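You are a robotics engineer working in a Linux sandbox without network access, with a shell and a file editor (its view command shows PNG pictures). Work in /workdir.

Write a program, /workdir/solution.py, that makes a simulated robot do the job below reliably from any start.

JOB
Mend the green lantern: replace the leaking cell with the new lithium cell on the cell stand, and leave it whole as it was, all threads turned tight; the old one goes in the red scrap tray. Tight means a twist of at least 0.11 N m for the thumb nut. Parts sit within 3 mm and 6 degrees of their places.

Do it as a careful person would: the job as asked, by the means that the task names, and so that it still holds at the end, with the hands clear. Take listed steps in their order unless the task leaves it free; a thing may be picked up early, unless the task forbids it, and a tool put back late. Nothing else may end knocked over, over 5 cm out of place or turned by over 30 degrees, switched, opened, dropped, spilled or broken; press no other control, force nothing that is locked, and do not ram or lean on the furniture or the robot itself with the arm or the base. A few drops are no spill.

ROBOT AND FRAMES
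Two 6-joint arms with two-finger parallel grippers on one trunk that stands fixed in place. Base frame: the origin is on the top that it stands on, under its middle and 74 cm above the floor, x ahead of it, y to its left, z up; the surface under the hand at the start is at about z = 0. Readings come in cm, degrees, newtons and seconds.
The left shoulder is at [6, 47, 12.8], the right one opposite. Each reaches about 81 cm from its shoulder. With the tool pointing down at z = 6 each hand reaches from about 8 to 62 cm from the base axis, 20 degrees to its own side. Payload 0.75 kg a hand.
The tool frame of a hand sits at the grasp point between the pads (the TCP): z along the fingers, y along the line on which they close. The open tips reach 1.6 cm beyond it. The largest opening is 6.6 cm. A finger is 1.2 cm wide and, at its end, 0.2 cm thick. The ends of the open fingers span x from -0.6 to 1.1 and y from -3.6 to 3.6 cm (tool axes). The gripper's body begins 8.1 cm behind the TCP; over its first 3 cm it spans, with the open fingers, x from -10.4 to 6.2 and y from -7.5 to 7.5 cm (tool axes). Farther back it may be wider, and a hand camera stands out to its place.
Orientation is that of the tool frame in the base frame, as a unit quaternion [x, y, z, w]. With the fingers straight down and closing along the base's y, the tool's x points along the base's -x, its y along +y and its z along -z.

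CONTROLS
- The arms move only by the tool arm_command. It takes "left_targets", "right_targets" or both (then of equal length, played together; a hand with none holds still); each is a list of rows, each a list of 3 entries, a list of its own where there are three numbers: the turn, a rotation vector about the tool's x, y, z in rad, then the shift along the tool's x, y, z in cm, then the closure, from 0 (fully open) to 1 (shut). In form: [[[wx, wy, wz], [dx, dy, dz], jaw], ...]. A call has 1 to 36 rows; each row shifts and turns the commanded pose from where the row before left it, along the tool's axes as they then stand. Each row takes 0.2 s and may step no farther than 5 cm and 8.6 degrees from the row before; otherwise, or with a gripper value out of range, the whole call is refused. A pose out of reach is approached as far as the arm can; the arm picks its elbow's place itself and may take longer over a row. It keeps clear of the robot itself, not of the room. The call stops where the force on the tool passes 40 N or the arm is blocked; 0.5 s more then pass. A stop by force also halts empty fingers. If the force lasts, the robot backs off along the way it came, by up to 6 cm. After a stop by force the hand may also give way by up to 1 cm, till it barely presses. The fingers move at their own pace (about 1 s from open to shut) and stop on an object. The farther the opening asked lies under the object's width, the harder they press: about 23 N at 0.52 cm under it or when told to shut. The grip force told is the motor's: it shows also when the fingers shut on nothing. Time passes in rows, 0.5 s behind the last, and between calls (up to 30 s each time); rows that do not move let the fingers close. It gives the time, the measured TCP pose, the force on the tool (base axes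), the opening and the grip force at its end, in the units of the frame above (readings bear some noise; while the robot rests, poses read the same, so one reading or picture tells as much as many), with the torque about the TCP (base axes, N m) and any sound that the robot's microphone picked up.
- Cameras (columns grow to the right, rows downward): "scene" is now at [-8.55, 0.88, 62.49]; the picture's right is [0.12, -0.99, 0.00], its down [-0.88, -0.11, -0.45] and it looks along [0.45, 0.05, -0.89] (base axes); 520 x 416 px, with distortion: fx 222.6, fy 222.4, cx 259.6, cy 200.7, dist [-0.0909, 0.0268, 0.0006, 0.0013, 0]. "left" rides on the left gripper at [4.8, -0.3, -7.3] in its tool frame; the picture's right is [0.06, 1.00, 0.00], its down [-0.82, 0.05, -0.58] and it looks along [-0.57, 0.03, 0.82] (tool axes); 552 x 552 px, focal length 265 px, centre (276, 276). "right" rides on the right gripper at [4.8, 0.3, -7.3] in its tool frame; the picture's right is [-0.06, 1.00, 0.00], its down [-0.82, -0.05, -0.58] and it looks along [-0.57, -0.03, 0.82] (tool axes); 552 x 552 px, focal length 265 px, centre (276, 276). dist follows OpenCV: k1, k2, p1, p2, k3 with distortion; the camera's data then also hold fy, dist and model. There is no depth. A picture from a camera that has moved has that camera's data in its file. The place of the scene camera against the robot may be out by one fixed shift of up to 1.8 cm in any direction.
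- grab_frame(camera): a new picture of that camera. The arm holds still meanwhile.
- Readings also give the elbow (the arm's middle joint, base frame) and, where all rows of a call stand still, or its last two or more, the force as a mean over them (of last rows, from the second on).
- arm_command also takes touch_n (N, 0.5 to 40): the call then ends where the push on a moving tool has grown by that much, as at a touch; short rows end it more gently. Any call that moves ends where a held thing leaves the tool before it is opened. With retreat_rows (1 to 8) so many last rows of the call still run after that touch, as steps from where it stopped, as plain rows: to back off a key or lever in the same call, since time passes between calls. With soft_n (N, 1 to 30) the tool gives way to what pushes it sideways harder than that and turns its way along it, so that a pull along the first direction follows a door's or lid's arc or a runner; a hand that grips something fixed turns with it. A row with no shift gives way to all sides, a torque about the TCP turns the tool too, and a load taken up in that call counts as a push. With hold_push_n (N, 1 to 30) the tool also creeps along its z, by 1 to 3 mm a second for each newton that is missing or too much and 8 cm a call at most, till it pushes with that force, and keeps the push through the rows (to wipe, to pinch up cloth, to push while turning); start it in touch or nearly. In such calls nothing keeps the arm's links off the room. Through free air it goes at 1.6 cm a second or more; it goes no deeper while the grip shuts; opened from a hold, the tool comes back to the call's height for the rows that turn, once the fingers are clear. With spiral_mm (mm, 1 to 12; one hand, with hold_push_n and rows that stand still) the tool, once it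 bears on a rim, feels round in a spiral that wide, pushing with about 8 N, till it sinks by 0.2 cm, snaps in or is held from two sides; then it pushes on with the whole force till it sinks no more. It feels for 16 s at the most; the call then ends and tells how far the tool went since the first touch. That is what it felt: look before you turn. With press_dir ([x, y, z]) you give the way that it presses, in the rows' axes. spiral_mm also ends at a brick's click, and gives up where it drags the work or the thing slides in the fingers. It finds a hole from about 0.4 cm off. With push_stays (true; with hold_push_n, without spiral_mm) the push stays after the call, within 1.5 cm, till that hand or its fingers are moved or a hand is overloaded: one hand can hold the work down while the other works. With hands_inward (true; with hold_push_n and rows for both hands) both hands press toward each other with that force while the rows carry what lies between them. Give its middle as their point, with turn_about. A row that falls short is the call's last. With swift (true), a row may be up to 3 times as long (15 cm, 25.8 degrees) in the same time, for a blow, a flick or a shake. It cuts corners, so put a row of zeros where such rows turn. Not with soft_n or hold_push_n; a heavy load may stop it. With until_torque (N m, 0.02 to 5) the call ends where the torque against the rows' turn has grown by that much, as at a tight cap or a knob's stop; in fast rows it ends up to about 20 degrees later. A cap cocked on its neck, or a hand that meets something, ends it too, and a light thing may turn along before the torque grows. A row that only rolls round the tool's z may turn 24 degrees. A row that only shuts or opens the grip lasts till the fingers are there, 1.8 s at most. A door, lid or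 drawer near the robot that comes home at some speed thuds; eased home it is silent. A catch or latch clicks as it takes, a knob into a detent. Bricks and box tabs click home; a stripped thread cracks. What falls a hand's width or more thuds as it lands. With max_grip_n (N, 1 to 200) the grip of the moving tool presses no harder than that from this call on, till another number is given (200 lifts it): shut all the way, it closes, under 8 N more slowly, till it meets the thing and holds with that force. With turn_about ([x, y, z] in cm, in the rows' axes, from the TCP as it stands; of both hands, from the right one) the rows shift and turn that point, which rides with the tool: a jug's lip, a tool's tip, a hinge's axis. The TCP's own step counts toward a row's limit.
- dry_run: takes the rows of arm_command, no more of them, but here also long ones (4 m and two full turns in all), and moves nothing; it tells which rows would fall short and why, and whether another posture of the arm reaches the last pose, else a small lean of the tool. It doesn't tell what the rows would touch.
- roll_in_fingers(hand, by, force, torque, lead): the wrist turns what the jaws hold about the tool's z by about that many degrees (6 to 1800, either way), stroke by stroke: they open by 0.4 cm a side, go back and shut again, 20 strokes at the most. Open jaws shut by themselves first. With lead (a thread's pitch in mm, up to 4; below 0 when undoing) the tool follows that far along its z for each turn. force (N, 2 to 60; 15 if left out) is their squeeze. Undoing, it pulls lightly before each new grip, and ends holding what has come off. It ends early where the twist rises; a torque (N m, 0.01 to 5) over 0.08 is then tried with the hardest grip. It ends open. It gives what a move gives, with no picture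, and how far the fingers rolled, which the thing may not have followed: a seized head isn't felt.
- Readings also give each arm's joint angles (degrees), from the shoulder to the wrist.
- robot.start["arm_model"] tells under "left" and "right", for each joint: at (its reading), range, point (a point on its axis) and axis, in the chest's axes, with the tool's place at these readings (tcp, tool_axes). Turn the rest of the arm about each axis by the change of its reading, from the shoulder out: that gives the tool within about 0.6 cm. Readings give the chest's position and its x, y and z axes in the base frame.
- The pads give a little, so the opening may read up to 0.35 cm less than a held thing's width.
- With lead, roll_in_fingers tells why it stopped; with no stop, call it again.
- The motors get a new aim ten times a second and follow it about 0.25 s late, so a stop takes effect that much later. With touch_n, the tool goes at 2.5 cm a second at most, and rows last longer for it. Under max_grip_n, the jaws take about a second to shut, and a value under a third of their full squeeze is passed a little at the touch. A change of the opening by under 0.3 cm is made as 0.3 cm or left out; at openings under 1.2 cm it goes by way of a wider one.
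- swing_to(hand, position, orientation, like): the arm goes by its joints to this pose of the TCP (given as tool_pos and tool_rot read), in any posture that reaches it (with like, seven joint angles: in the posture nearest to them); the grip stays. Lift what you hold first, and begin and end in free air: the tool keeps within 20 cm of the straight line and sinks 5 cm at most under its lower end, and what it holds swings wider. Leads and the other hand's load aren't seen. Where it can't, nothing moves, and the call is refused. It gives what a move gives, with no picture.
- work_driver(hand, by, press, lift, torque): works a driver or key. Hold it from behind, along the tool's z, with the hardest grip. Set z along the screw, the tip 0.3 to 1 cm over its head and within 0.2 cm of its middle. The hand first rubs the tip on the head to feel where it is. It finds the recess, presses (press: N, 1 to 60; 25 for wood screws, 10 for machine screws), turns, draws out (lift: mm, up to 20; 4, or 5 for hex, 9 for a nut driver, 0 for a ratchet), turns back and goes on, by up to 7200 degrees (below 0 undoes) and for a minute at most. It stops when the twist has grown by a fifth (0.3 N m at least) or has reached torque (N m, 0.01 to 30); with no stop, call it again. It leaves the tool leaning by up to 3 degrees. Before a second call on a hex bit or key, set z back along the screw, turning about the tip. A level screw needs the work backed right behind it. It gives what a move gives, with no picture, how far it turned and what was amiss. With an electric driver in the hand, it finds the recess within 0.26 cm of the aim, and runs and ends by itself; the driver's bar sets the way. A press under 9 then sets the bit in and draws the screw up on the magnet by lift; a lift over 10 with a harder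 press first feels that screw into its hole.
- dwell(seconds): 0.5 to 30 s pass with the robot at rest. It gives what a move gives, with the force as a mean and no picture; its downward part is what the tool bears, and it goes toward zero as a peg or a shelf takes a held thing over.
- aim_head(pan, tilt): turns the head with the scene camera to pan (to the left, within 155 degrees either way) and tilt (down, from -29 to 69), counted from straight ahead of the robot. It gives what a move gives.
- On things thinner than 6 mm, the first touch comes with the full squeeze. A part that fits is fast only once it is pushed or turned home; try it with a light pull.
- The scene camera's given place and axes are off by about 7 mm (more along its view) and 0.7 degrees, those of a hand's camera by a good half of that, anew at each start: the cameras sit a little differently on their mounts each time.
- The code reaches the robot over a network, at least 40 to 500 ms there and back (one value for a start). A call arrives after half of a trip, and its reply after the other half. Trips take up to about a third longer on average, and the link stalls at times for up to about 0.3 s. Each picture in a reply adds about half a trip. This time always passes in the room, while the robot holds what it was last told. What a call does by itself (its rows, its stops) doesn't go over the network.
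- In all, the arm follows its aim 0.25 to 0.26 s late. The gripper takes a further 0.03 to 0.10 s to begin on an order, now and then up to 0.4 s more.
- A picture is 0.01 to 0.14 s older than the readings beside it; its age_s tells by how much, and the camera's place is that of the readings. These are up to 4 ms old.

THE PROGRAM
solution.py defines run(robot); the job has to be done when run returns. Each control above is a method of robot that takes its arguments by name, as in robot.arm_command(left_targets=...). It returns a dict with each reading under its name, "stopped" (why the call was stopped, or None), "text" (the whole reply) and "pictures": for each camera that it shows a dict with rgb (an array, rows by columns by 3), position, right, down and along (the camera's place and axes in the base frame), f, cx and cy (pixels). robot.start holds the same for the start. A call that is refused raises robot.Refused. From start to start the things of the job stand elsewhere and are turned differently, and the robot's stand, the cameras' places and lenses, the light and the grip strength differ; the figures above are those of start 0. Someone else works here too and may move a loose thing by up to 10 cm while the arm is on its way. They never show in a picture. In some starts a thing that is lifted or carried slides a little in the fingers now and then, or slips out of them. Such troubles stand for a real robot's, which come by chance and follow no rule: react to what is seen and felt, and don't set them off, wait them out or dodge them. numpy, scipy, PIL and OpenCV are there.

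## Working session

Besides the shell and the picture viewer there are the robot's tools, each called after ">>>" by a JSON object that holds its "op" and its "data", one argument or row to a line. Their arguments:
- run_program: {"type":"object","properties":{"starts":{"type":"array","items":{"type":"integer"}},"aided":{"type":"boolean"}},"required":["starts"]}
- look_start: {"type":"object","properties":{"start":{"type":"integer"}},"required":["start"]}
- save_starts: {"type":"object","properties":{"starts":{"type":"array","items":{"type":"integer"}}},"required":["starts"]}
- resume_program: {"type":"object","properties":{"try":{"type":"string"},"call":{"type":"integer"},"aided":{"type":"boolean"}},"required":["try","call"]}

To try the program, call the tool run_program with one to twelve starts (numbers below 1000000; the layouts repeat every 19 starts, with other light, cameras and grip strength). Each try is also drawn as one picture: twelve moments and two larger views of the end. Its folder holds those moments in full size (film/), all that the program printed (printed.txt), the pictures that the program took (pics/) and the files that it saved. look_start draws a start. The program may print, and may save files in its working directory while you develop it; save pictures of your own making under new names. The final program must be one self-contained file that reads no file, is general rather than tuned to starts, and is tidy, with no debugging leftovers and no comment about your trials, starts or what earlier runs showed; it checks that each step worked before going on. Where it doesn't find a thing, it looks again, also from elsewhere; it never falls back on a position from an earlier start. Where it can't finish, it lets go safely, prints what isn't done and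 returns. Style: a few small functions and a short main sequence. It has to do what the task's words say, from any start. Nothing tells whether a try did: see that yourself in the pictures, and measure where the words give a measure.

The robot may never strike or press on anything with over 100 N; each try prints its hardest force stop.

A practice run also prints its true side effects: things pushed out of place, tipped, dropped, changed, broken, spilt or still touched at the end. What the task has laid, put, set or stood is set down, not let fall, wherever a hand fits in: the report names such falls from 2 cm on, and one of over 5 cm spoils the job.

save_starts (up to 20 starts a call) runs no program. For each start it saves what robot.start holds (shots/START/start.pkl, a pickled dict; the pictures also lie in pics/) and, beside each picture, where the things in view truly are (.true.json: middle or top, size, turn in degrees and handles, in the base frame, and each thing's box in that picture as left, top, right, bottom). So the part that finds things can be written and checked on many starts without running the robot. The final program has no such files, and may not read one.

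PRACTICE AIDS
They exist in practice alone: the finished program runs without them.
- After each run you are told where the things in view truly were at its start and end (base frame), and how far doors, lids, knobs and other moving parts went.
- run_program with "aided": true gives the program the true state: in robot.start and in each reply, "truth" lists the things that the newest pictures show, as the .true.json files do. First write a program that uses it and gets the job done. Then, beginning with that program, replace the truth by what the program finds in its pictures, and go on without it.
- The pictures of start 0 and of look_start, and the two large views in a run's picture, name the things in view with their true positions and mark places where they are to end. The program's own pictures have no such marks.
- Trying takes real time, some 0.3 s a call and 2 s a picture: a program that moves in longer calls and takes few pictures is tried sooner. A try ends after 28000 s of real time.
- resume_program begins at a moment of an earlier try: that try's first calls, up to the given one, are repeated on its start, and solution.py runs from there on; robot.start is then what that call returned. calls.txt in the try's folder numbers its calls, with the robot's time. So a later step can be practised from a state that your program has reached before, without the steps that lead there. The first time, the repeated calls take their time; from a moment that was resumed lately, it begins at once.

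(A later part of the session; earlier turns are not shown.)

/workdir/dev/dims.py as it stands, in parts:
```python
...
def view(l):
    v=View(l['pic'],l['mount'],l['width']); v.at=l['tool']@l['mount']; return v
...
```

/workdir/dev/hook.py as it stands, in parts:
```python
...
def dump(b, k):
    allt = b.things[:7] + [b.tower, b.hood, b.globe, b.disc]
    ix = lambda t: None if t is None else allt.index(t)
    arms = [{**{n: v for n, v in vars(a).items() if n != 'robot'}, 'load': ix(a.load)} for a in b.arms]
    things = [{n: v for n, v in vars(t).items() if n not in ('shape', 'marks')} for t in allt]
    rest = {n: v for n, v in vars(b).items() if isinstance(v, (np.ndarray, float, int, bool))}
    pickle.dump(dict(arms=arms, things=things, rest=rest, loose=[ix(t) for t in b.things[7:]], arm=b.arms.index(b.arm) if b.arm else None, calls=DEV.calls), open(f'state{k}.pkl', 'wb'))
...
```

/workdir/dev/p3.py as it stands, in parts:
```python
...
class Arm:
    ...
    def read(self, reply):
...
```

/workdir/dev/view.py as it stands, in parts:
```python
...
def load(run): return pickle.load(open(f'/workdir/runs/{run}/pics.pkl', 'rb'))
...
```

```bash
cd /workdir && grep -n "===\|measure lantern\|free place\|calibrated\|pinpoint" runs/035_start72/log.txt | cut -c1-190 | head -60; grep -n -A28 "=== step 5" runs/035_start72/log.txt | cut -c1-170 | sed 's/  */ /g' | grep -v fit
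```

```text
1:   0 === step 0 find_things clock 0
29:  36   calibrated left [-0.    0.19 -0.25  2.19 -1.01  0.88 -0.15  0.14  0.3   0.09  0.13 -0.22] [30.75 -0.53  0.  ] 70.15 true [30.8, 0.0] z0.0 yaw -109.0 tilt 0
30:  36 === step 1 draw_lantern_near clock 87.4
33:  39   measure lantern True [30.76 -0.51  0.  ] 70.17 None proud 0.06 true [30.8, 0.0] z0.0 yaw -109.0 tilt 0
36:  43   free place lantern [16.5  8.5  0. ]
40:  47   measure lantern True [30.74 -0.48  0.  ] 70.05 None proud 0.07 true [30.8, 0.0] z0.0 yaw -109.0 tilt 0
45:  52   measure lantern True [30.74 -0.48  0.  ] 70.12 None proud 0.01 true [30.8, 0.0] z0.0 yaw -109.0 tilt 0
64:  73   measure lantern True [16.68  8.45  0.  ] 71.31 None proud 0.04 true [16.7, 8.8] z0.0 yaw -108.0 tilt 0
83:  99   calibrated left [ 0.    0.12 -0.14  2.2  -1.03  0.85  0.   -0.06  0.06  0.12 -0.02 -0.11] [16.65  8.4   0.  ] 71.31 true [16.7, 8.8] z0.0 yaw -108.0 tilt 0
84:  99 === step 2 take_off_nut clock 239.0
87: 103   free place thumb nut [11.5 21.5  0. ]
90: 106   measure lantern True [16.65  8.42  0.  ] 71.22 None proud 0.06 true [16.7, 8.8] z0.0 yaw -108.0 tilt 0
105: 119   measure lantern True [16.64  8.36  0.  ] 71.86 None proud 0.11 true [16.7, 8.8] z0.0 yaw -108.0 tilt 0
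117: 129   measure lantern True [16.83  8.11  0.  ] 78.2 None proud 0.12 true [16.9, 8.5] z0.0 yaw -101.0 tilt 0
129: 139   measure lantern True [16.85  7.93  0.  ] 82.12 None proud 0.09 true [16.9, 8.3] z0.0 yaw -97.0 tilt 0
142: 149   measure lantern True [16.78  7.87  0.  ] 82.99 None proud 0.09 true [16.8, 8.3] z0.0 yaw -96.0 tilt 0
154: 159   measure lantern True [16.94  7.55  0.  ] 89.43 None proud 0.1 true [17.0, 8.0] z0.0 yaw -90.0 tilt 0
166: 169   measure lantern True [16.84  7.39  0.  ] 92.89 None proud 0.15 true [16.9, 7.8] z0.0 yaw -86.0 tilt 0
178: 179   measure lantern True [16.83  7.33  0.  ] 93.81 None proud 0.14 true [16.8, 7.8] z0.0 yaw -85.0 tilt 0
190: 189   measure lantern True [16.84  7.31  0.  ] 93.68 None proud 0.05 true [16.9, 7.7] z0.0 yaw -85.0 tilt 0
197: 195   measure lantern True [16.84  7.34  0.  ] 94.17 None proud 0.07 true [16.9, 7.7] z0.0 yaw -85.0 tilt 0
203: 199   measure lantern True [16.87  7.35  0.  ] 94.18 None proud 0.08 true [16.9, 7.7] z0.0 yaw -85.0 tilt 0
229: 222 === step 3 take_off_cover clock 502.5
233: 227   free place cover [23.5 27.5  0. ]
237: 231   measure lantern True [16.89  7.36  0.  ] 94.08 None proud 0.03 true [16.9, 7.7] z0.0 yaw -85.0 tilt 0
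243: 235   measure lantern True [16.89  7.36  0.  ] 94.24 None proud 0.06 true [16.9, 7.7] z0.0 yaw -85.0 tilt 0
283: 275 === step 4 tell_cells_apart clock 620.7
288: 280   measure lantern True [16.86  7.37  0.  ] 94.02 None proud -0.11 true [16.9, 7.7] z0.0 yaw -85.0 tilt 0
291: 283   measure lantern True [16.83  7.32  0.  ] 94.25 None proud -0.09 true [16.9, 7.7] z0.0 yaw -85.0 tilt 0
292: 283 === step 5 scrap_old_cell clock 639.1
296: 288   free place leaking cell [29.5  1.   0. ]
301: 292   measure lantern True [16.83  7.34  0.  ] 94.09 None proud -0.1 true [16.9, 7.7] z0.0 yaw -85.0 tilt 0
308: 298   measure lantern True [16.8   7.34  0.  ] 93.65 None proud -0.02 true [16.9, 7.7] z0.0 yaw -85.0 tilt 0
355: 356   calibrated right [-0.    0.37 -1.59 -0.25  1.26 -3.65  0.34  0.03  0.39  0.35 -0.05  0.04] [ 27.68 -35.09   0.  ] 90.06 true [27.5, -35.0] z0.0 yaw -90.0 tilt 0
396: 395 === step 6 fit_new_cell clock 904.3
401: 400   measure lantern True [16.78  7.34  0.  ] 94.04 None proud -0.13 true [16.9, 7.7] z0.0 yaw -85.0 tilt 0
410: 411   pinpoint [16.8   7.32  0.  ] 94.05 true [16.9, 7.7] z0.0 yaw -85.0 tilt 0
439: 444   free place new cell [35.   9.5  0. ]
457: 461 === step 6 fit_new_cell clock 1080.5
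461: 465   measure lantern True [16.84  7.38  0.  ] 93.99 None proud -0.12 true [16.9, 7.7] z0.0 yaw -85.0 tilt 0
469: 475   pinpoint [16.78  7.35  0.  ] 94.04 true [16.9, 7.7] z0.0 yaw -85.0 tilt 0
496: 505   free place new cell [35.   9.5  0. ]
514: 522 === step 6 fit_new_cell clock 1228.0
518: 526   measure lantern True [16.82  7.41  0.  ] 93.94 None proud -0.11 true [16.9, 7.7] z0.0 yaw -85.0 tilt 0
526: 536   pinpoint [16.8   7.35  0.  ] 94.03 true [16.9, 7.7] z0.0 yaw -85.0 tilt 0
554: 567   free place new cell [35.   9.5  0. ]
574: 584 === step 6 fit_new_cell clock 1378.1
578: 588   measure lantern True [16.84  7.36  0.  ] 94.07 None proud -0.11 true [16.9, 7.7] z0.0 yaw -85.0 tilt 0
586: 598   pinpoint [16.8   7.34  0.  ] 94.05 true [16.9, 7.7] z0.0 yaw -85.0 tilt 0
614: 629   free place new cell [35.   9.5  0. ]
292: 283 === step 5 scrap_old_cell clock 639.1
293- 284 l move [16.78 7.34 19.5 ] err [-0. 0.05 -0.05] [ 0.2 -0. -0.1] F [0.5, -1.6, 1.1] w 6.59
294- 285 l move [32.01 47. 25. ] err [-0.12 -0.02 -0.25] [ 0.6 0.2 -0.2] F [0.9, 0.3, -1.3] w 6.59
295- 286 r move [ 31.99 -47. 25. ] err [-0.05 0.01 0.14] [ 0.2 -0.3 0.1] F [0.0, 0.0, -0.2] w 6.59
296- 288 free place leaking cell [29.5 1. 0. ]
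297- 289 l grip 6.6 -> 6.59 0.1 [31.9 46.98 24.77]
298- 290 l move [16.99 5.2 19.5 ] err [ 0.06 0.08 -0.01] [-0.3 0.1 0.1] F [0.8, -1.2, 0.4] w 6.59
301- 292 measure lantern True [16.83 7.34 0. ] 94.09 None proud -0.1 true [16.9, 7.7] z0.0 yaw -85.0 tilt 0
303- 292 measure leaking cell True [17. 5.27 0.5 ] 94.09 [-2.12 0.5 ] proud -0.01 true [17.0, 5.6] z0.5 yaw -85.0 tilt 0
304- 294 l move [16.99 5.4 19.5 ] err [-0.01 -0.1 -0.13] [ 0.1 0. -0.1] F [-0.8, -0.5, 0.3] w 6.59
305- 295 l move [16.99 5.4 10.02] err [0.12 0.01 0.03] [ 0. -0.1 -0.3] F [1.3, -2.8, 1.1] w 6.59
306- 296 l grip 3.3 -> 3.3 0.0 [17.09 5.42 10.04]
308- 298 measure lantern True [16.8 7.34 0. ] 93.65 None proud -0.02 true [16.9, 7.7] z0.0 yaw -85.0 tilt 0
310- 298 measure leaking cell True [16.9 5.23 0.5 ] 93.65 [-2.12 0.5 ] proud -0.02 true [17.0, 5.6] z0.5 yaw -85.0 tilt 0
311- 299 l move [16.89 5.37 10.02] err [0.04 0.03 0.02] [ 0.1 -0.1 -0.1] F [0.0, -0.6, -0.2] w 3.3
312- 300 l move [16.89 5.37 10.02] err [-0.01 0.01 0.01] [ 0. -0. 0.1] F [0.4, 1.7, -0.6] w 3.3
313- 301 l move [16.89 5.37 7.12] err [-0.02 -0.01 -0.04] [-0. -0.1 0. ] F [0.4, 0.2, 0.6] w 3.3
314- 302 l grip 0 -> 1.66 24.2 [16.88 5.36 7.09]
315- 303 l move [16.89 5.37 9.12] err [ 0. -0.02 -0.25] [-0. -0.3 0.3] F [0.7, -2.2, -0.8] w 1.66
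316- 305 hold leaking cell [0.26 0. 0.86] axis [-7.04 0.02] true [17.0, 5.6] z2.3 yaw -85.0 tilt 0 est [16.91 5.21 5.52] z 2.3 w 1.66
317- 306 l move [16.91 5.35 14.39] err [ 0.06 -0.06 -0.17] [0. 0. 0.1] F [0.6, -3.6, 0.8] w 1.66
318- 307 l move [17.31 0.92 14.22] err [0.05 0.07 0.13] [ 0. -0. -0.3] F [-0.7, 2.8, -2.6] w 1.66
319- 308 l move [17.36 0.98 23.02] err [ 0.04 -0.01 -0.04] [0. 0.1 0.1] F [1.3, -3.9, 1.6] w 1.66
320- 310 l move [29.56 0.86 23.02] err [ 0.08 -0.04 0.01] [ 0.2 -0.1 -0. ] F [2.0, -3.7, 1.2] w 1.66
```

```bash
cd /workdir && grep -n "===\|free place\|calibrated\|pinpoint" runs/035_start70/log.txt | cut -c1-220 | head -30; python3 dev/view.py 035_start70 /tmp/a.png 69 70 71 --size 500 --cols 3
```

```text
1:   0 === step 0 find_things clock 0
28:  36   calibrated left [-0.   -0.15  0.05  1.43  0.63 -3.73 -0.39  0.16  0.08 -0.13  0.21  0.05] [30.24  2.56  0.  ] 51.31 true [30.8, 2.8] z0.0 yaw -128.0 tilt 0
29:  36 === step 1 draw_lantern_near clock 89.2
35:  43   free place lantern [27.5  7.   0. ]
80:  97   calibrated left [-0.   -0.19  0.12  1.42  0.59 -3.73 -0.35  0.13  0.03 -0.11  0.2   0.08] [27.55  6.97  0.  ] 50.85 true [28.1, 7.2] z0.0 yaw -129.0 tilt 0
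81:  97 === step 2 take_off_nut clock 238.4
84: 101   free place thumb nut [20.5 20.   0. ]
227: 222 === step 3 take_off_cover clock 517.0
231: 227   free place cover [14.5 12.5  0. ]
283: 276 === step 4 tell_cells_apart clock 646.6
292: 284 === step 5 scrap_old_cell clock 667.0
295: 289   free place leaking cell [17.5 -3.5  0. ]
355: 357   calibrated right [-0.   -2.79  1.63  1.87 -2.34 -1.63 -0.36 -0.82 -0.6  -0.16 -0.49 -0.02] [ 32.71 -29.54   0.  ] 90.81 true [32.5, -30.0] z0.0 yaw -90.0 tilt 0
406: 403 === step 5 scrap_old_cell clock 958.3
407: 403 === step 6 fit_new_cell clock 958.3
411: 408   free place new cell [16. -2.  0.]
432: 421 === step 6 fit_new_cell clock 999.4
436: 426   free place new cell [16. -2.  0.]
456: 438 === step 6 fit_new_cell clock 1041.7
460: 443   free place new cell [16. -2.  0.]
480: 455 === step 6 fit_new_cell clock 1084.3
484: 460   free place new cell [16. -2.  0.]
```

View /tmp/a.png

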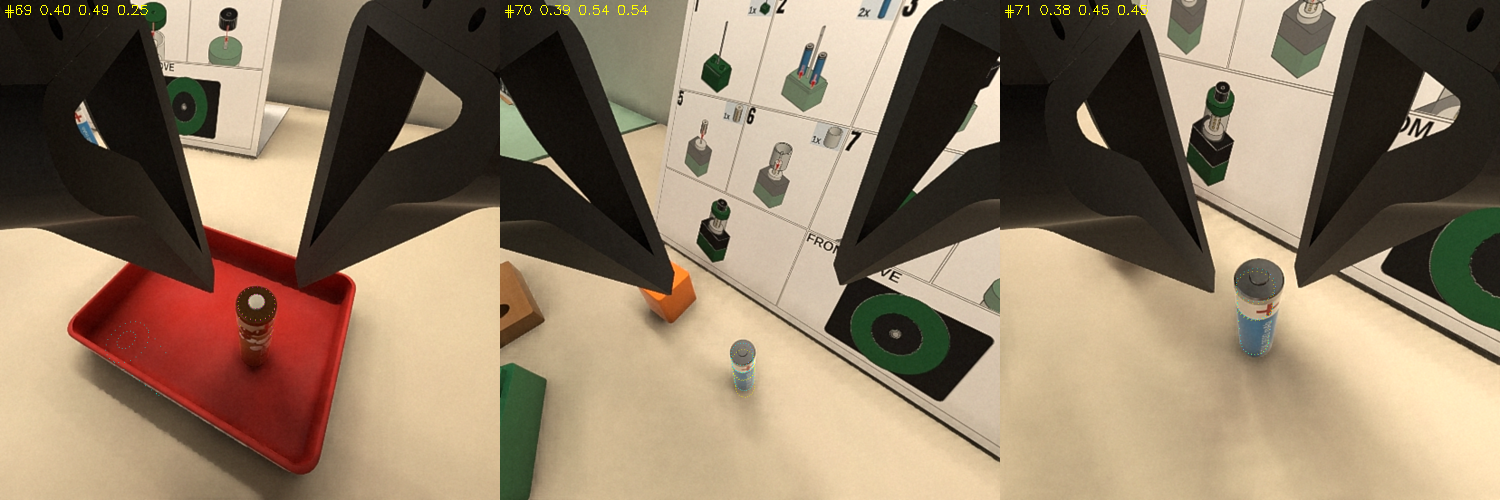

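```bash
cd /workdir && sed -n 328,356p runs/035_start70/log.txt | cut -c1-170 | sed 's/  */ /g'; grep -h "calibrated" runs/03[0-5]*/log.txt | grep right | cut -c1-200 | sed 's/  */ /g' | tail -40
```

```text
 319 l grip 3.3 -> 3.33 0.2 [17.56 -3.92 6.57]
 320 l move [17.57 -3.92 9.96] err [-0.08 0.06 -0.06] [-0. 0.1 0.1] F [0.7, -3.2, -0.4] w 3.33
 322 fit #50 n2 q 0.84 [17.44 -3.57 -0.11] d [-0.14 0.32 -0.11] yaw -77.33 lean 0.06
 322 measure leaking cell True [17.44 -3.56 0. ] -77.33 None proud -0.11 true [18.0, -3.5] z0.0 yaw 103.0 tilt 0
 323 l move [17.49 -3.83 19.5 ] err [-0.01 0.12 0.08] [-0.1 -0. 0.1] F [0.4, -2.2, 0.4] w 3.33
 325 l move [31.99 47. 25. ] err [-0.08 -0.12 -0.44] [1. 0.2 0.1] F [-0.7, -0.3, -0.3] w 3.33
 326 l move [31.99 47. 25. ] err [-0.08 0.07 -0.07] [ 0.4 -0.2 0. ] F [-0.9, -0.4, -0.7] w 3.33
 327 r move [ 31.97 -47. 25. ] err [0.02 0. 0.02] [ 0. -0.1 0. ] F [1.1, 0.0, 0.1] w 6.59
 328 r grip 2.6 -> 2.59 0.1 [ 31.97 -47. 25.01]
 331 r grip 6.6 -> 6.59 0.1 [ 31.97 -47. 25.01]
 334 r move [ 27.99 -33.58 24. ] err [-0.01 -0.13 -0.16] [0.1 0.3 0.3] F [-0.8, -0.4, -2.0] w 6.59
 336 fit #53 n1 q 0.49 [ 33.13 -31.02 0.12] d [ 0.86 -0.04 0.12] yaw -1.37 lean 3.59
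 336 fit #53 n1 wide q 0.91 [ 32.54 -31.73 -0.61] d [ 0.28 -0.76 -0.61] yaw 89.01 lean 1.96
 337 r move [ 27.68 -27.51 23. ] err [ 0.08 -0.01 -0.13] [ 0.3 -0.5 -0.1] F [1.0, 0.6, -0.1] w 6.59
 339 fit #54 n1 q 0.96 [ 31.63 -30.66 0.21] d [-0.03 -0.12 0.21] yaw 88.45 lean 3.64
 340 r move [ 28.06 -26.24 20. ] err [0.07 0.02 0.11] [-0.1 -0.2 0. ] F [0.4, 0.9, 0.8] w 6.59
 342 fit #55 n1 q 0.92 [ 33.11 -29.78 0.02] d [0.28 0.11 0.02] yaw 88.67 lean 1.32
 343 r move [ 31.8 -29.72 21. ] err [-0.02 -0.02 -0.02] [0.1 0.1 0.2] F [-1.0, -0.9, -0.9] w 6.59
 345 fit #56 n1 q 0.91 [ 33.02 -29.32 -0.33] d [ 0.25 0.17 -0.33] yaw 89.58 lean 1.75
 346 r move [ 24.15 -35.02 20. ] err [ 0.02 -0.03 -0.02] [-0.2 -0.1 -0.2] F [0.5, 1.6, 0.1] w 6.59
 348 fit #57 n1 q 0.82 [ 33.36 -29.01 -0.07] d [ 0.86 0.51 -0.07] yaw 90.53 lean 3.76
 349 r move [ 31.99 -30.93 20. ] err [ 0. -0.18 -0.05] [0.1 0.1 0.2] F [-1.9, -0.7, -1.7] w 6.59
 351 fit #58 n1 q 0.91 [ 32.83 -29.31 -0.19] d [-0.37 0.02 -0.19] yaw 90.66 lean 2.29
 352 r move [ 34.41 -35.12 20. ] err [0.01 0.07 0.1 ] [ 0.2 -0.2 0.1] F [1.3, 0.4, 0.4] w 6.59
 354 fit #59 n1 q 0.94 [ 32.71 -29.11 0.07] d [-0.32 0.17 0.07] yaw 90.27 lean 2.08
 355 r move [ 33.73 -33.48 23. ] err [ 0.02 0.05 -0.05] [-0.2 0. -0.2] F [-1.1, 0.2, -0.5] w 6.59
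 357 fit #60 n1 q 0.95 [ 32.57 -29.45 -0.14] d [-0.26 0.13 -0.14] yaw 91.37 lean 0.93
 357 calibrated right [-0. -2.79 1.63 1.87 -2.34 -1.63 -0.36 -0.82 -0.6 -0.16 -0.49 -0.02] [ 32.71 -29.54 0. ] 90.81 true [32.5, -30.0] z0.0 yaw -90.0 tilt 0
 358 r move [ 32.71 -29.54 19.5 ] err [-0.05 0.02 0.03] [0. 0.1 0.1] F [-0.1, 0.2, -0.4] w 6.59
 36 calibrated right [-0. -0.12 0.05 -2.35 -0.33 4.99 0.07 0.41 0.37 0.09 0.26 0.04] [17.26 0.1 0. ] 5.58 true [16.7, 0.4] z0.0 yaw -174.0 tilt 0
 99 calibrated right [-0. -0.05 -0.04 -2.36 -0.28 5.05 0.06 0.44 0.42 0.05 0.32 0.03] [16.99 -3.06 0. ] 4.85 true [16.4, -2.8] z0.0 yaw -174.0 tilt 0
 377 calibrated right [-0. 0.18 -1.14 -2.82 -0.29 -2.31 -0.38 -1.38 -0.09 0.6 -0. -0.06] [ 33.69 -20.03 0. ] 89.58 true [32.5, -20.0] z0.0 yaw -90.0 tilt 0
 344 calibrated right [-0. -0.86 -0.78 0.93 -0.23 5.41 -0.36 -0.78 1.1 0.96 1.28 -0.07] [ 33.12 -24.14 0. ] -88.78 true [32.5, -25.0] z0.0 yaw -90.0 tilt 0
 340 calibrated right [ 0. -0.7 0. 1.86 -1.74 -1.83 -0.2 -0.06 0.16 -0.09 0.25 -0.01] [ 32.84 -29.5 0. ] 90.86 true [32.5, -30.0] z0.0 yaw -90.0 tilt 0
 339 calibrated right [ 0. 1.32 -1.84 -1.71 1.34 -2.06 0.13 -0.91 0.01 0.72 -0.61 -0.09] [40.44 -7.24 0. ] 13.34 true [40.0, -7.7] z0.0 yaw 14.0 tilt 0
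 391 calibrated right [-0. -1.21 -0.11 -0.06 0.05 -2.77 -0.77 -0.55 0.16 0.27 0.15 -0.19] [ 27.62 -34.59 0. ] 89.81 true [27.5, -35.0] z0.0 yaw -90.0 tilt 0
 308 calibrated right [-0. 0.38 -1.35 -6.96 2.66 -3. 0.73 -0.05 0.3 0.08 -0.31 -0.15] [ 32.63 -14.45 0. ] 38.22 true [31.8, -13.3] z0.0 yaw -139.0 tilt 0
 36 calibrated right [-0. 0.37 -0.64 0.55 -1.61 0.42 -0.24 0.13 0.29 0.12 0.13 -0.06] [42.89 -8.41 0. ] -19.16 true [42.3, -8.7] z0.0 yaw -20.0 tilt 0
 99 calibrated right [ 0. 0.22 -0.4 0.53 -1.77 0.49 -0.21 0.12 0.21 0.09 0.12 -0.06] [ 36.99 -13.76 0. ] -19.46 true [36.4, -14.0] z0.0 yaw -20.0 tilt 0
 36 calibrated right [-0. -0.21 0.18 -2.34 -0.34 5.13 0.24 0.27 0.19 0.1 0.06 0.07] [17.22 0.06 0. ] 5.46 true [16.7, 0.4] z0.0 yaw -174.0 tilt 0
 98 calibrated right [ 0. -0.17 0.13 -2.34 -0.35 5.12 0.15 0.43 0.33 0.13 0.19 0.07] [16.96 -3.03 0. ] 4.76 true [16.4, -2.7] z0.0 yaw -174.0 tilt 0
 349 calibrated right [ 0. -0.37 -0.09 -2.55 0.03 -2.34 -0.53 -0.95 -0.37 -0.25 0.16 -0.17] [ 33.13 -20.46 0. ] 89.64 true [32.5, -20.0] z0.0 yaw -90.0 tilt 0
 339 calibrated right [-0. -0.26 -1.09 1.26 1.99 6.08 1.43 0.42 0.76 0.18 0.47 0.07] [ 32.19 -25.03 0. ] -89.9 true [32.5, -25.0] z0.0 yaw -90.0 tilt 0
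 369 calibrated right [-0. 0.18 -0.35 0.15 2.44 -1.98 0.29 -0.38 -1.06 -1.15 -0.15 -0.25] [ 26.82 -35.24 0. ] 88.35 true [27.5, -35.0] z0.0 yaw -90.0 tilt 0
 36 calibrated right [-0. 0.29 -0.51 0.55 -1.66 0.5 -0.22 0.11 0.21 0.09 0.12 -0.05] [42.87 -8.44 0. ] -19.22 true [42.3, -8.7] z0.0 yaw -20.0 tilt 0
 98 calibrated right [ 0. 0.3 -0.52 0.54 -1.73 0.55 -0.28 0.19 0.31 0.1 0.2 -0.09] [ 37.28 -13.72 0. ] -19.85 true [36.7, -14.0] z0.0 yaw -20.0 tilt 0
 358 calibrated right [-0. -0.12 -1.28 5.79 -0.2 -0.31 0.32 -0.13 0.47 1.2 -0.15 0.06] [ 32.81 -23.45 0. ] -87.16 true [32.5, -25.0] z0.0 yaw -90.0 tilt 0
 356 calibrated right [-0. 1.17 -1.89 0.43 0.33 -0.02 0.68 0.58 0.29 0.13 -0.72 -0.1 ] [ 33. -25. 0.] 90.21 true [32.5, -25.0] z0.0 yaw -90.0 tilt 0
 296 calibrated right [-0. -0.31 -0.03 0.96 -0.69 4.87 -0.15 0.07 -0.02 -0.05 -0.07 0.02] [19.97 2.01 0. ] -20.28 true [19.9, 1.9] z0.0 yaw -20.0 tilt 0
 304 calibrated right [ 0. 0.93 -1.78 -2.04 -0.07 -4.35 1.48 2.45 2.22 0.45 1.61 0.19] [ 33.14 -25.95 0. ] 89.6 true [32.5, -25.0] z0.0 yaw -90.0 tilt 0
 36 calibrated right [ 0. -0.04 0.38 0.08 -0.04 0.22 -0.12 0.08 -0.03 0.14 0.03 0.03] [26.11 -6.73 0. ] 84.97 true [26.3, -6.7] z0.0 yaw -95.0 tilt 0
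 357 calibrated right [-0. -0.27 -0.81 6.04 0.2 0.45 1.23 -0.53 -0.34 0.9 -1.06 0.14] [ 32.59 -23.66 0. ] -88.07 true [32.5, -25.0] z0.0 yaw -90.0 tilt 0
 355 calibrated right [ 0. 0.87 -1.59 0.47 0.42 -0.48 1.25 0.7 0.24 0.36 -0.74 0.04] [ 32.88 -25.11 0. ] 90.53 true [32.5, -25.0] z0.0 yaw -90.0 tilt 0
 295 calibrated right [ 0. -0.53 0.3 0.94 -0.79 4.94 -0.03 0.31 0.1 0.04 0.18 0.08] [19.83 1.52 0. ] -20.81 true [19.8, 1.6] z0.0 yaw -21.0 tilt 0
 305 calibrated right [ 0. 0.13 -0.74 -1.89 -0.6 -3.69 1.02 0.17 0.05 0.43 -0.48 0.04] [ 33.29 -25.51 0. ] 89.3 true [32.5, -25.0] z0.0 yaw -90.0 tilt 0
 36 calibrated right [ 0. 0.04 0.24 0.04 -0.01 0.26 -0.17 0.09 0.07 0.17 0.14 -0.02] [26.16 -6.7 0. ] 84.94 true [26.3, -6.7] z0.0 yaw -95.0 tilt 0
 371 calibrated right [-0. 1.69 -2.75 -4.31 -2.71 1.43 -0.93 -2.12 -0.54 0.37 -0.88 -0.14] [37.67 -4.47 0. ] -49.57 true [35.0, -5.0] z0.0 yaw 131.0 tilt 0
 395 calibrated right [-0. -1.41 0.57 -2.24 -1.28 5.61 0.19 0.19 0.94 0.26 0.89 0.25] [ 33.53 -15.66 0. ] -39.74 true [32.9, -15.6] z0.0 yaw 141.0 tilt 0
 36 calibrated right [-0. -0.42 0.17 4.18 -1.94 2.01 0.17 0.22 0.14 0.19 0.1 -0.02] [26.36 -5.22 0. ] 32.88 true [26.8, -6.0] z0.0 yaw -148.0 tilt 0
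 357 calibrated right [ 0. -1.05 0.2 -2.93 1.39 -2.48 2.6 0.72 -0.37 -0.28 -1.24 0.25] [ 32.92 -21.74 0. ] 89.13 true [32.5, -20.0] z0.0 yaw -90.0 tilt 0
 358 calibrated right [ 0. -1.16 0.46 1.57 0.31 6.52 -0.72 -0.32 -0.19 0.25 -0.65 -0.15] [ 32.03 -24.18 0. ] -89.62 true [32.5, -25.0] z0.0 yaw -90.0 tilt 0
 357 calibrated right [-0. -2.79 1.63 1.87 -2.34 -1.63 -0.36 -0.82 -0.6 -0.16 -0.49 -0.02] [ 32.71 -29.54 0. ] 90.81 true [32.5, -30.0] z0.0 yaw -90.0 tilt 0
 358 calibrated right [-0. 0.51 -1.56 -1.78 2.4 -2.43 0.73 0.9 1.38 0.52 0.45 -0.07] [40.05 -7.87 0. ] 13.76 true [40.0, -7.7] z0.0 yaw 14.0 tilt 0
 356 calibrated right [-0. 0.37 -1.59 -0.25 1.26 -3.65 0.34 0.03 0.39 0.35 -0.05 0.04] [ 27.68 -35.09 0. ] 90.06 true [27.5, -35.0] z0.0 yaw -90.0 tilt 0
 297 calibrated right [-0. 1.57 -2.86 -6.85 3.17 -3. 0.37 0.32 1.19 0.26 0.73 -0.47] [ 32.8 -14.1 0. ] 37.9 true [31.8, -13.3] z0.0 yaw -139.0 tilt 0
 36 calibrated right [-0. 0.52 -0.77 0.53 -1.53 0.39 -0.36 -0.15 -0. -0. -0.17 -0.01] [42.86 -8.42 0. ] -19.22 true [42.3, -8.7] z0.0 yaw -20.0 tilt 0
 101 calibrated right [-0. 0.36 -0.48 0.55 -1.69 0.44 -0.42 -0.11 0.04 -0.09 -0. -0.03] [ 37.21 -13.86 0. ] -19.91 true [36.6, -14.1] z0.0 yaw -20.0 tilt 0
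 361 calibrated right [-0. 0.19 -0.84 6.29 0.87 0.13 0.54 0.33 -0.2 0.48 -0.82 0.1 ] [ 31.82 -23.68 0. ] 92.59 true [32.5, -25.0] z0.0 yaw -90.0 tilt 0
 301 calibrated right [-0. -0.4 -0.98 1.34 1.51 -2.41 0.51 0.22 -0.21 -0.61 -0.87 -0.14] [33.54 -9.38 0. ] 58.22 true [34.0, -9.5] z0.0 yaw 58.0 tilt 0
```

```bash
cd /workdir && python3 dev/view.py 035_start70 /tmp/a.png 55 56 57 58 59 60 61 62 --size 450 --cols 4
```

```text
(no output)
```

View /tmp/a.png

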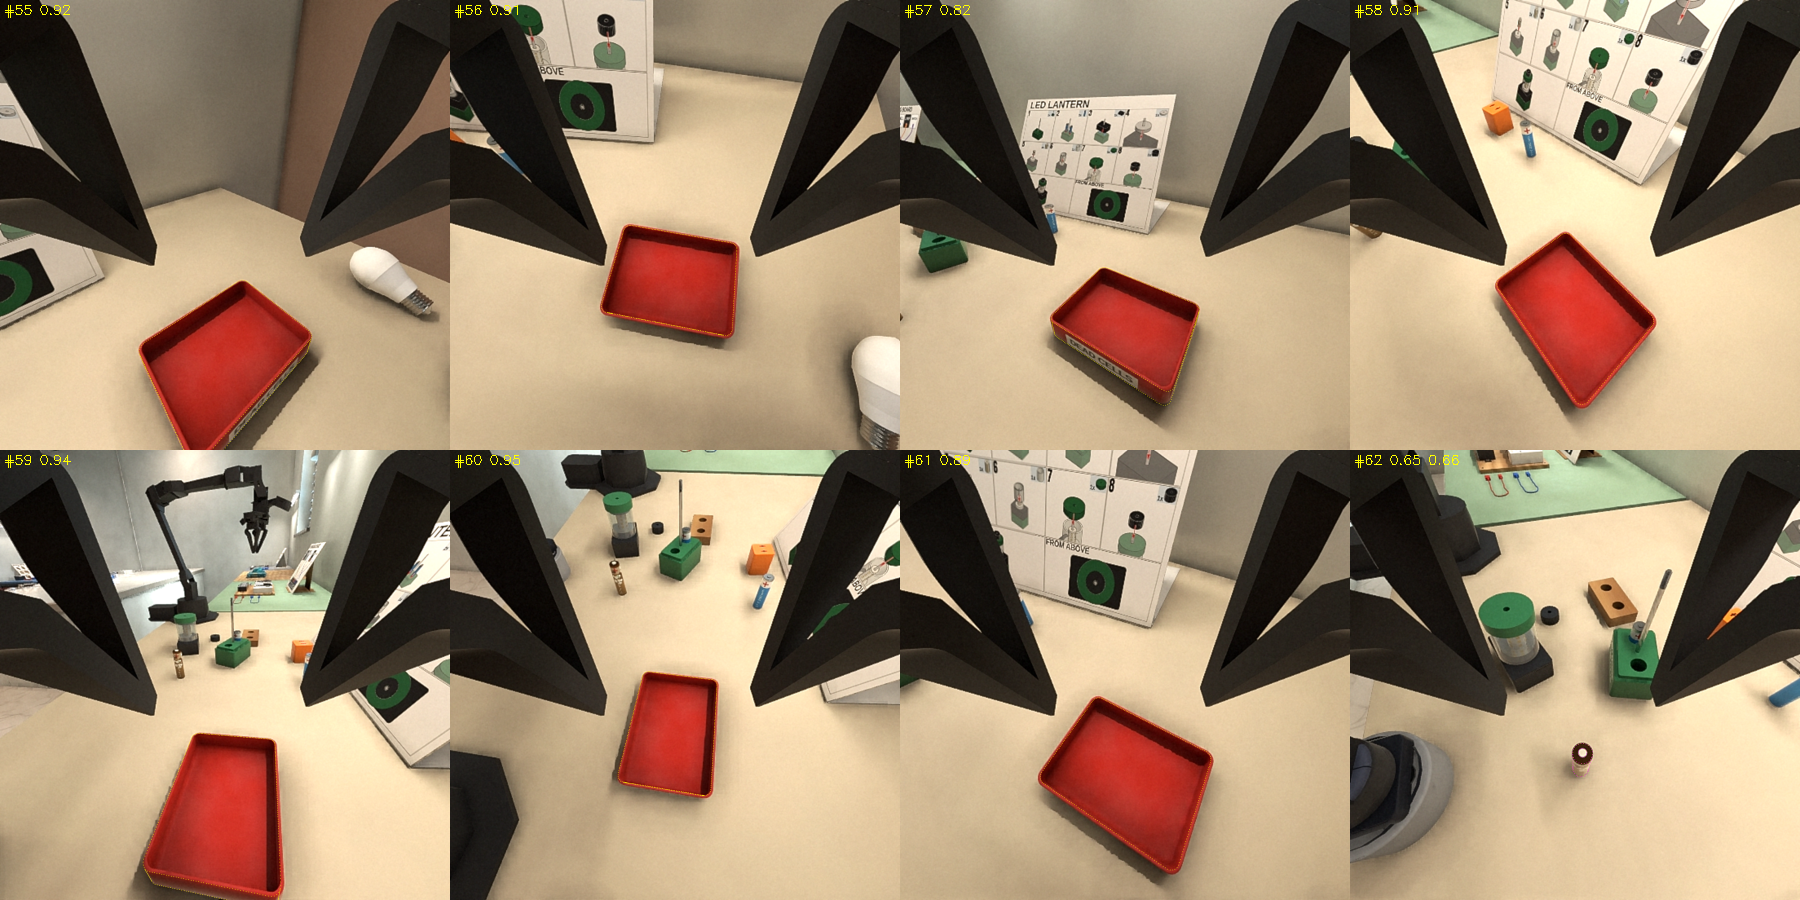

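```bash
cd /workdir && sed -n 1,60p dev/view.py; python3 dev/view.py 035_start70 /tmp/a.png 55 57 59 60 --crop 130 --size 800 --cols 2
```

```text
"""usage: view.py run out.png n [n ...] [--crop half] [--nofit] [--size S] [--cols C]"""
import sys, pickle, numpy as np, cv2
exec(open('/workdir/dev/p1.py').read()); exec(open('/workdir/dev/p2.py').read())
sys.path.insert(0, '/workdir/dev')
from mont import mont
def load(run): return pickle.load(open(f'/workdir/runs/{run}/pics.pkl', 'rb'))
def mkview(p):
    rgb = cv2.imdecode(p['rgb'], 1)
    v = View(dict(rgb=rgb, f=p['f'], cx=p.get('cx', 276), cy=p.get('cy', 276)), p['pose'])
    v.clear = np.unpackbits(p['clear'])[:v.clear.size].reshape(v.clear.shape)
    return v
def draw(p, crop=None, fits=True, S=3, which=None, gain=1.3):
    v = mkview(p); im = cv2.resize(np.clip(v.rgb * gain, 0, 255).astype(np.uint8), None, fx=S, fy=S, interpolation=cv2.INTER_CUBIC); c = np.array([276, 276])
    cols = [(255, 255, 0), (255, 0, 255), (0, 255, 255), (255, 128, 0)]
    for k, f in enumerate(p['fits'] if which is None else [p['fits'][which]]):
        sh = [Solid(*s) for s in f['shape']]; ot = [([Solid(*s) for s in a], b) for a, b in f['others']]
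        pts, _ = v.edges(sh, f['pose'], ot); px = v.pixels(apply(f['pose'], pts))
        if len(px): c = np.clip(px, 0, 552).mean(0)
        if fits:
            for q in px: cv2.circle(im, tuple(np.round((q + 0.5) * S - 0.5).astype(int)), 1, cols[k % 4], -1)
    if crop:
        x, y = np.clip(c, crop, 552 - crop).astype(int); im = im[(y - crop) * S:(y + crop) * S, (x - crop) * S:(x + crop) * S]
    return np.ascontiguousarray(im[::-1, ::-1])
if __name__ == '__main__':
    import argparse
    ap = argparse.ArgumentParser(); ap.add_argument('run'); ap.add_argument('out'); ap.add_argument('n', type=int, nargs='+')
    ap.add_argument('--crop', type=int); ap.add_argument('--nofit', action='store_true'); ap.add_argument('--size', type=int, default=500); ap.add_argument('--cols', type=int, default=3); ap.add_argument('--which', type=int); ap.add_argument('--gain', type=float, default=1.3)
    a = ap.parse_args(); P = load(a.run)
    mont([draw(P[n], a.crop, not a.nofit, which=a.which, gain=a.gain) for n in a.n], a.out, a.cols, a.size, labels=[f"#{n} " + ' '.join('%.2f' % f['quality'] for f in P[n]['fits']) for n in a.n])
```

View /tmp/a.png

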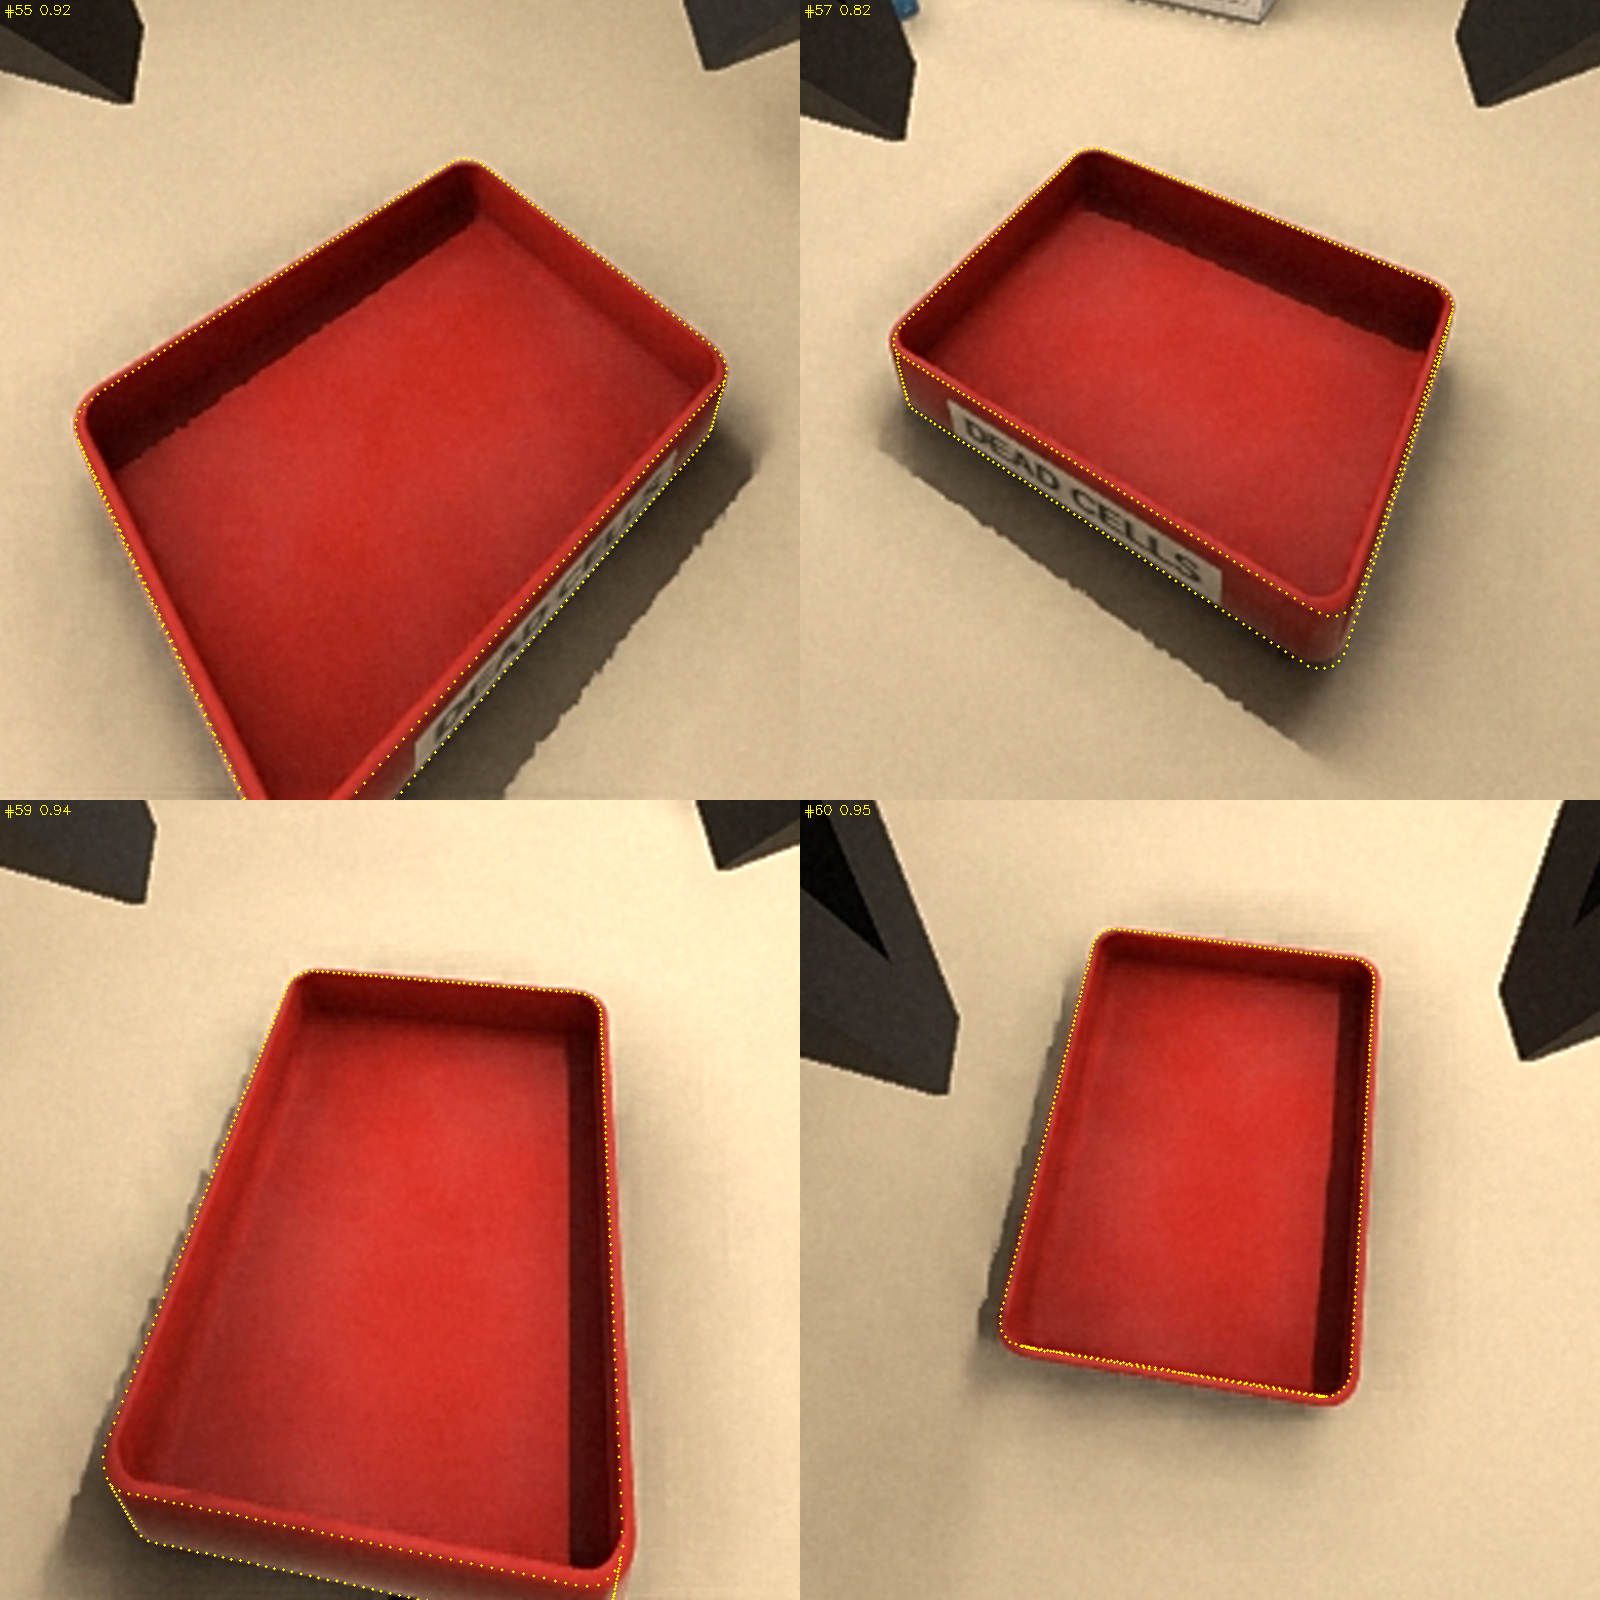

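```bash
cd /workdir && python3 - <<'E'
import pickle
P=pickle.load(open('runs/035_start70/pics.pkl','rb'))
for t in P[57]['truth']:
    if 'tray' in t['name']: print(t)
E
cat > dev/t40.py <<'E'
import sys, glob; sys.argv=['x']
exec(open('dev/view.py').read().split("if __name__")[0])
# profiles across the rim in views by arms calibrated on the lantern
rows=[]
for d in sorted(glob.glob('runs/03[1-5]_start*')):
    st=glob.glob(d+'/state5.pkl')
    if not st: continue
    st=pickle.load(open(st[0],'rb')); side=st['arms'][st['arm']]['side']
    P=load(d.split('/')[-1])
    for i,p in enumerate(P):
        if p['side']!=side: continue
        f=[f for f in p['fits'] if f['shape'][0][0]==7.5]
        if not f or p['load']: continue
        f=max(f,key=lambda f:f['quality'])
        if f['quality']<0.7: continue
        rows.append((d.split('/')[-1],i,f['pose']))
print(len(rows)); pickle.dump(rows,open('/tmp/trayviews.pkl','wb'))
for r in rows: print(r[0],r[1],r[2][:3,3].round(2))
E
python3 dev/t40.py
```

```text
{'name': 'red scrap tray', 'top': [32.5, -30.0, 0.4], 'size': [14.0, 10.0], 'yaw': -90.0}
{'name': 'scrap tray', 'centre': [32.5, -30.0, 1.4], 'size': [15.0, 11.0, 2.8], 'yaw': -90.0, 'tilt': 0, 'foot_top_z': [0.0, 2.8]}
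15
031_start45 292 [ 33.28 -16.19   0.  ]
031_start48 32 [36.27 -1.05 -0.08]
031_start50 32 [31.47 -1.7  -0.12]
031_start55 38 [25.92 -5.15 -0.11]
031_start56 324 [ 33.08 -29.89  -0.14]
032_start45 45 [ 3.325e+01 -1.619e+01  3.000e-02]
032_start55 32 [25.82 -5.09 -0.21]
032_start56 45 [ 33.04 -29.88  -0.17]
033_start62 33 [ 32.25 -30.13  -0.36]
034_start62 33 [ 32.27 -30.11  -0.35]
034_start65 33 [ 32.51 -24.17  -0.16]
035_start67 33 [36.22 -0.96 -0.09]
035_start69 33 [31.56 -1.9  -0.04]
035_start74 33 [25.88 -5.   -0.1 ]
035_start75 46 [ 33.13 -29.83  -0.18]
```

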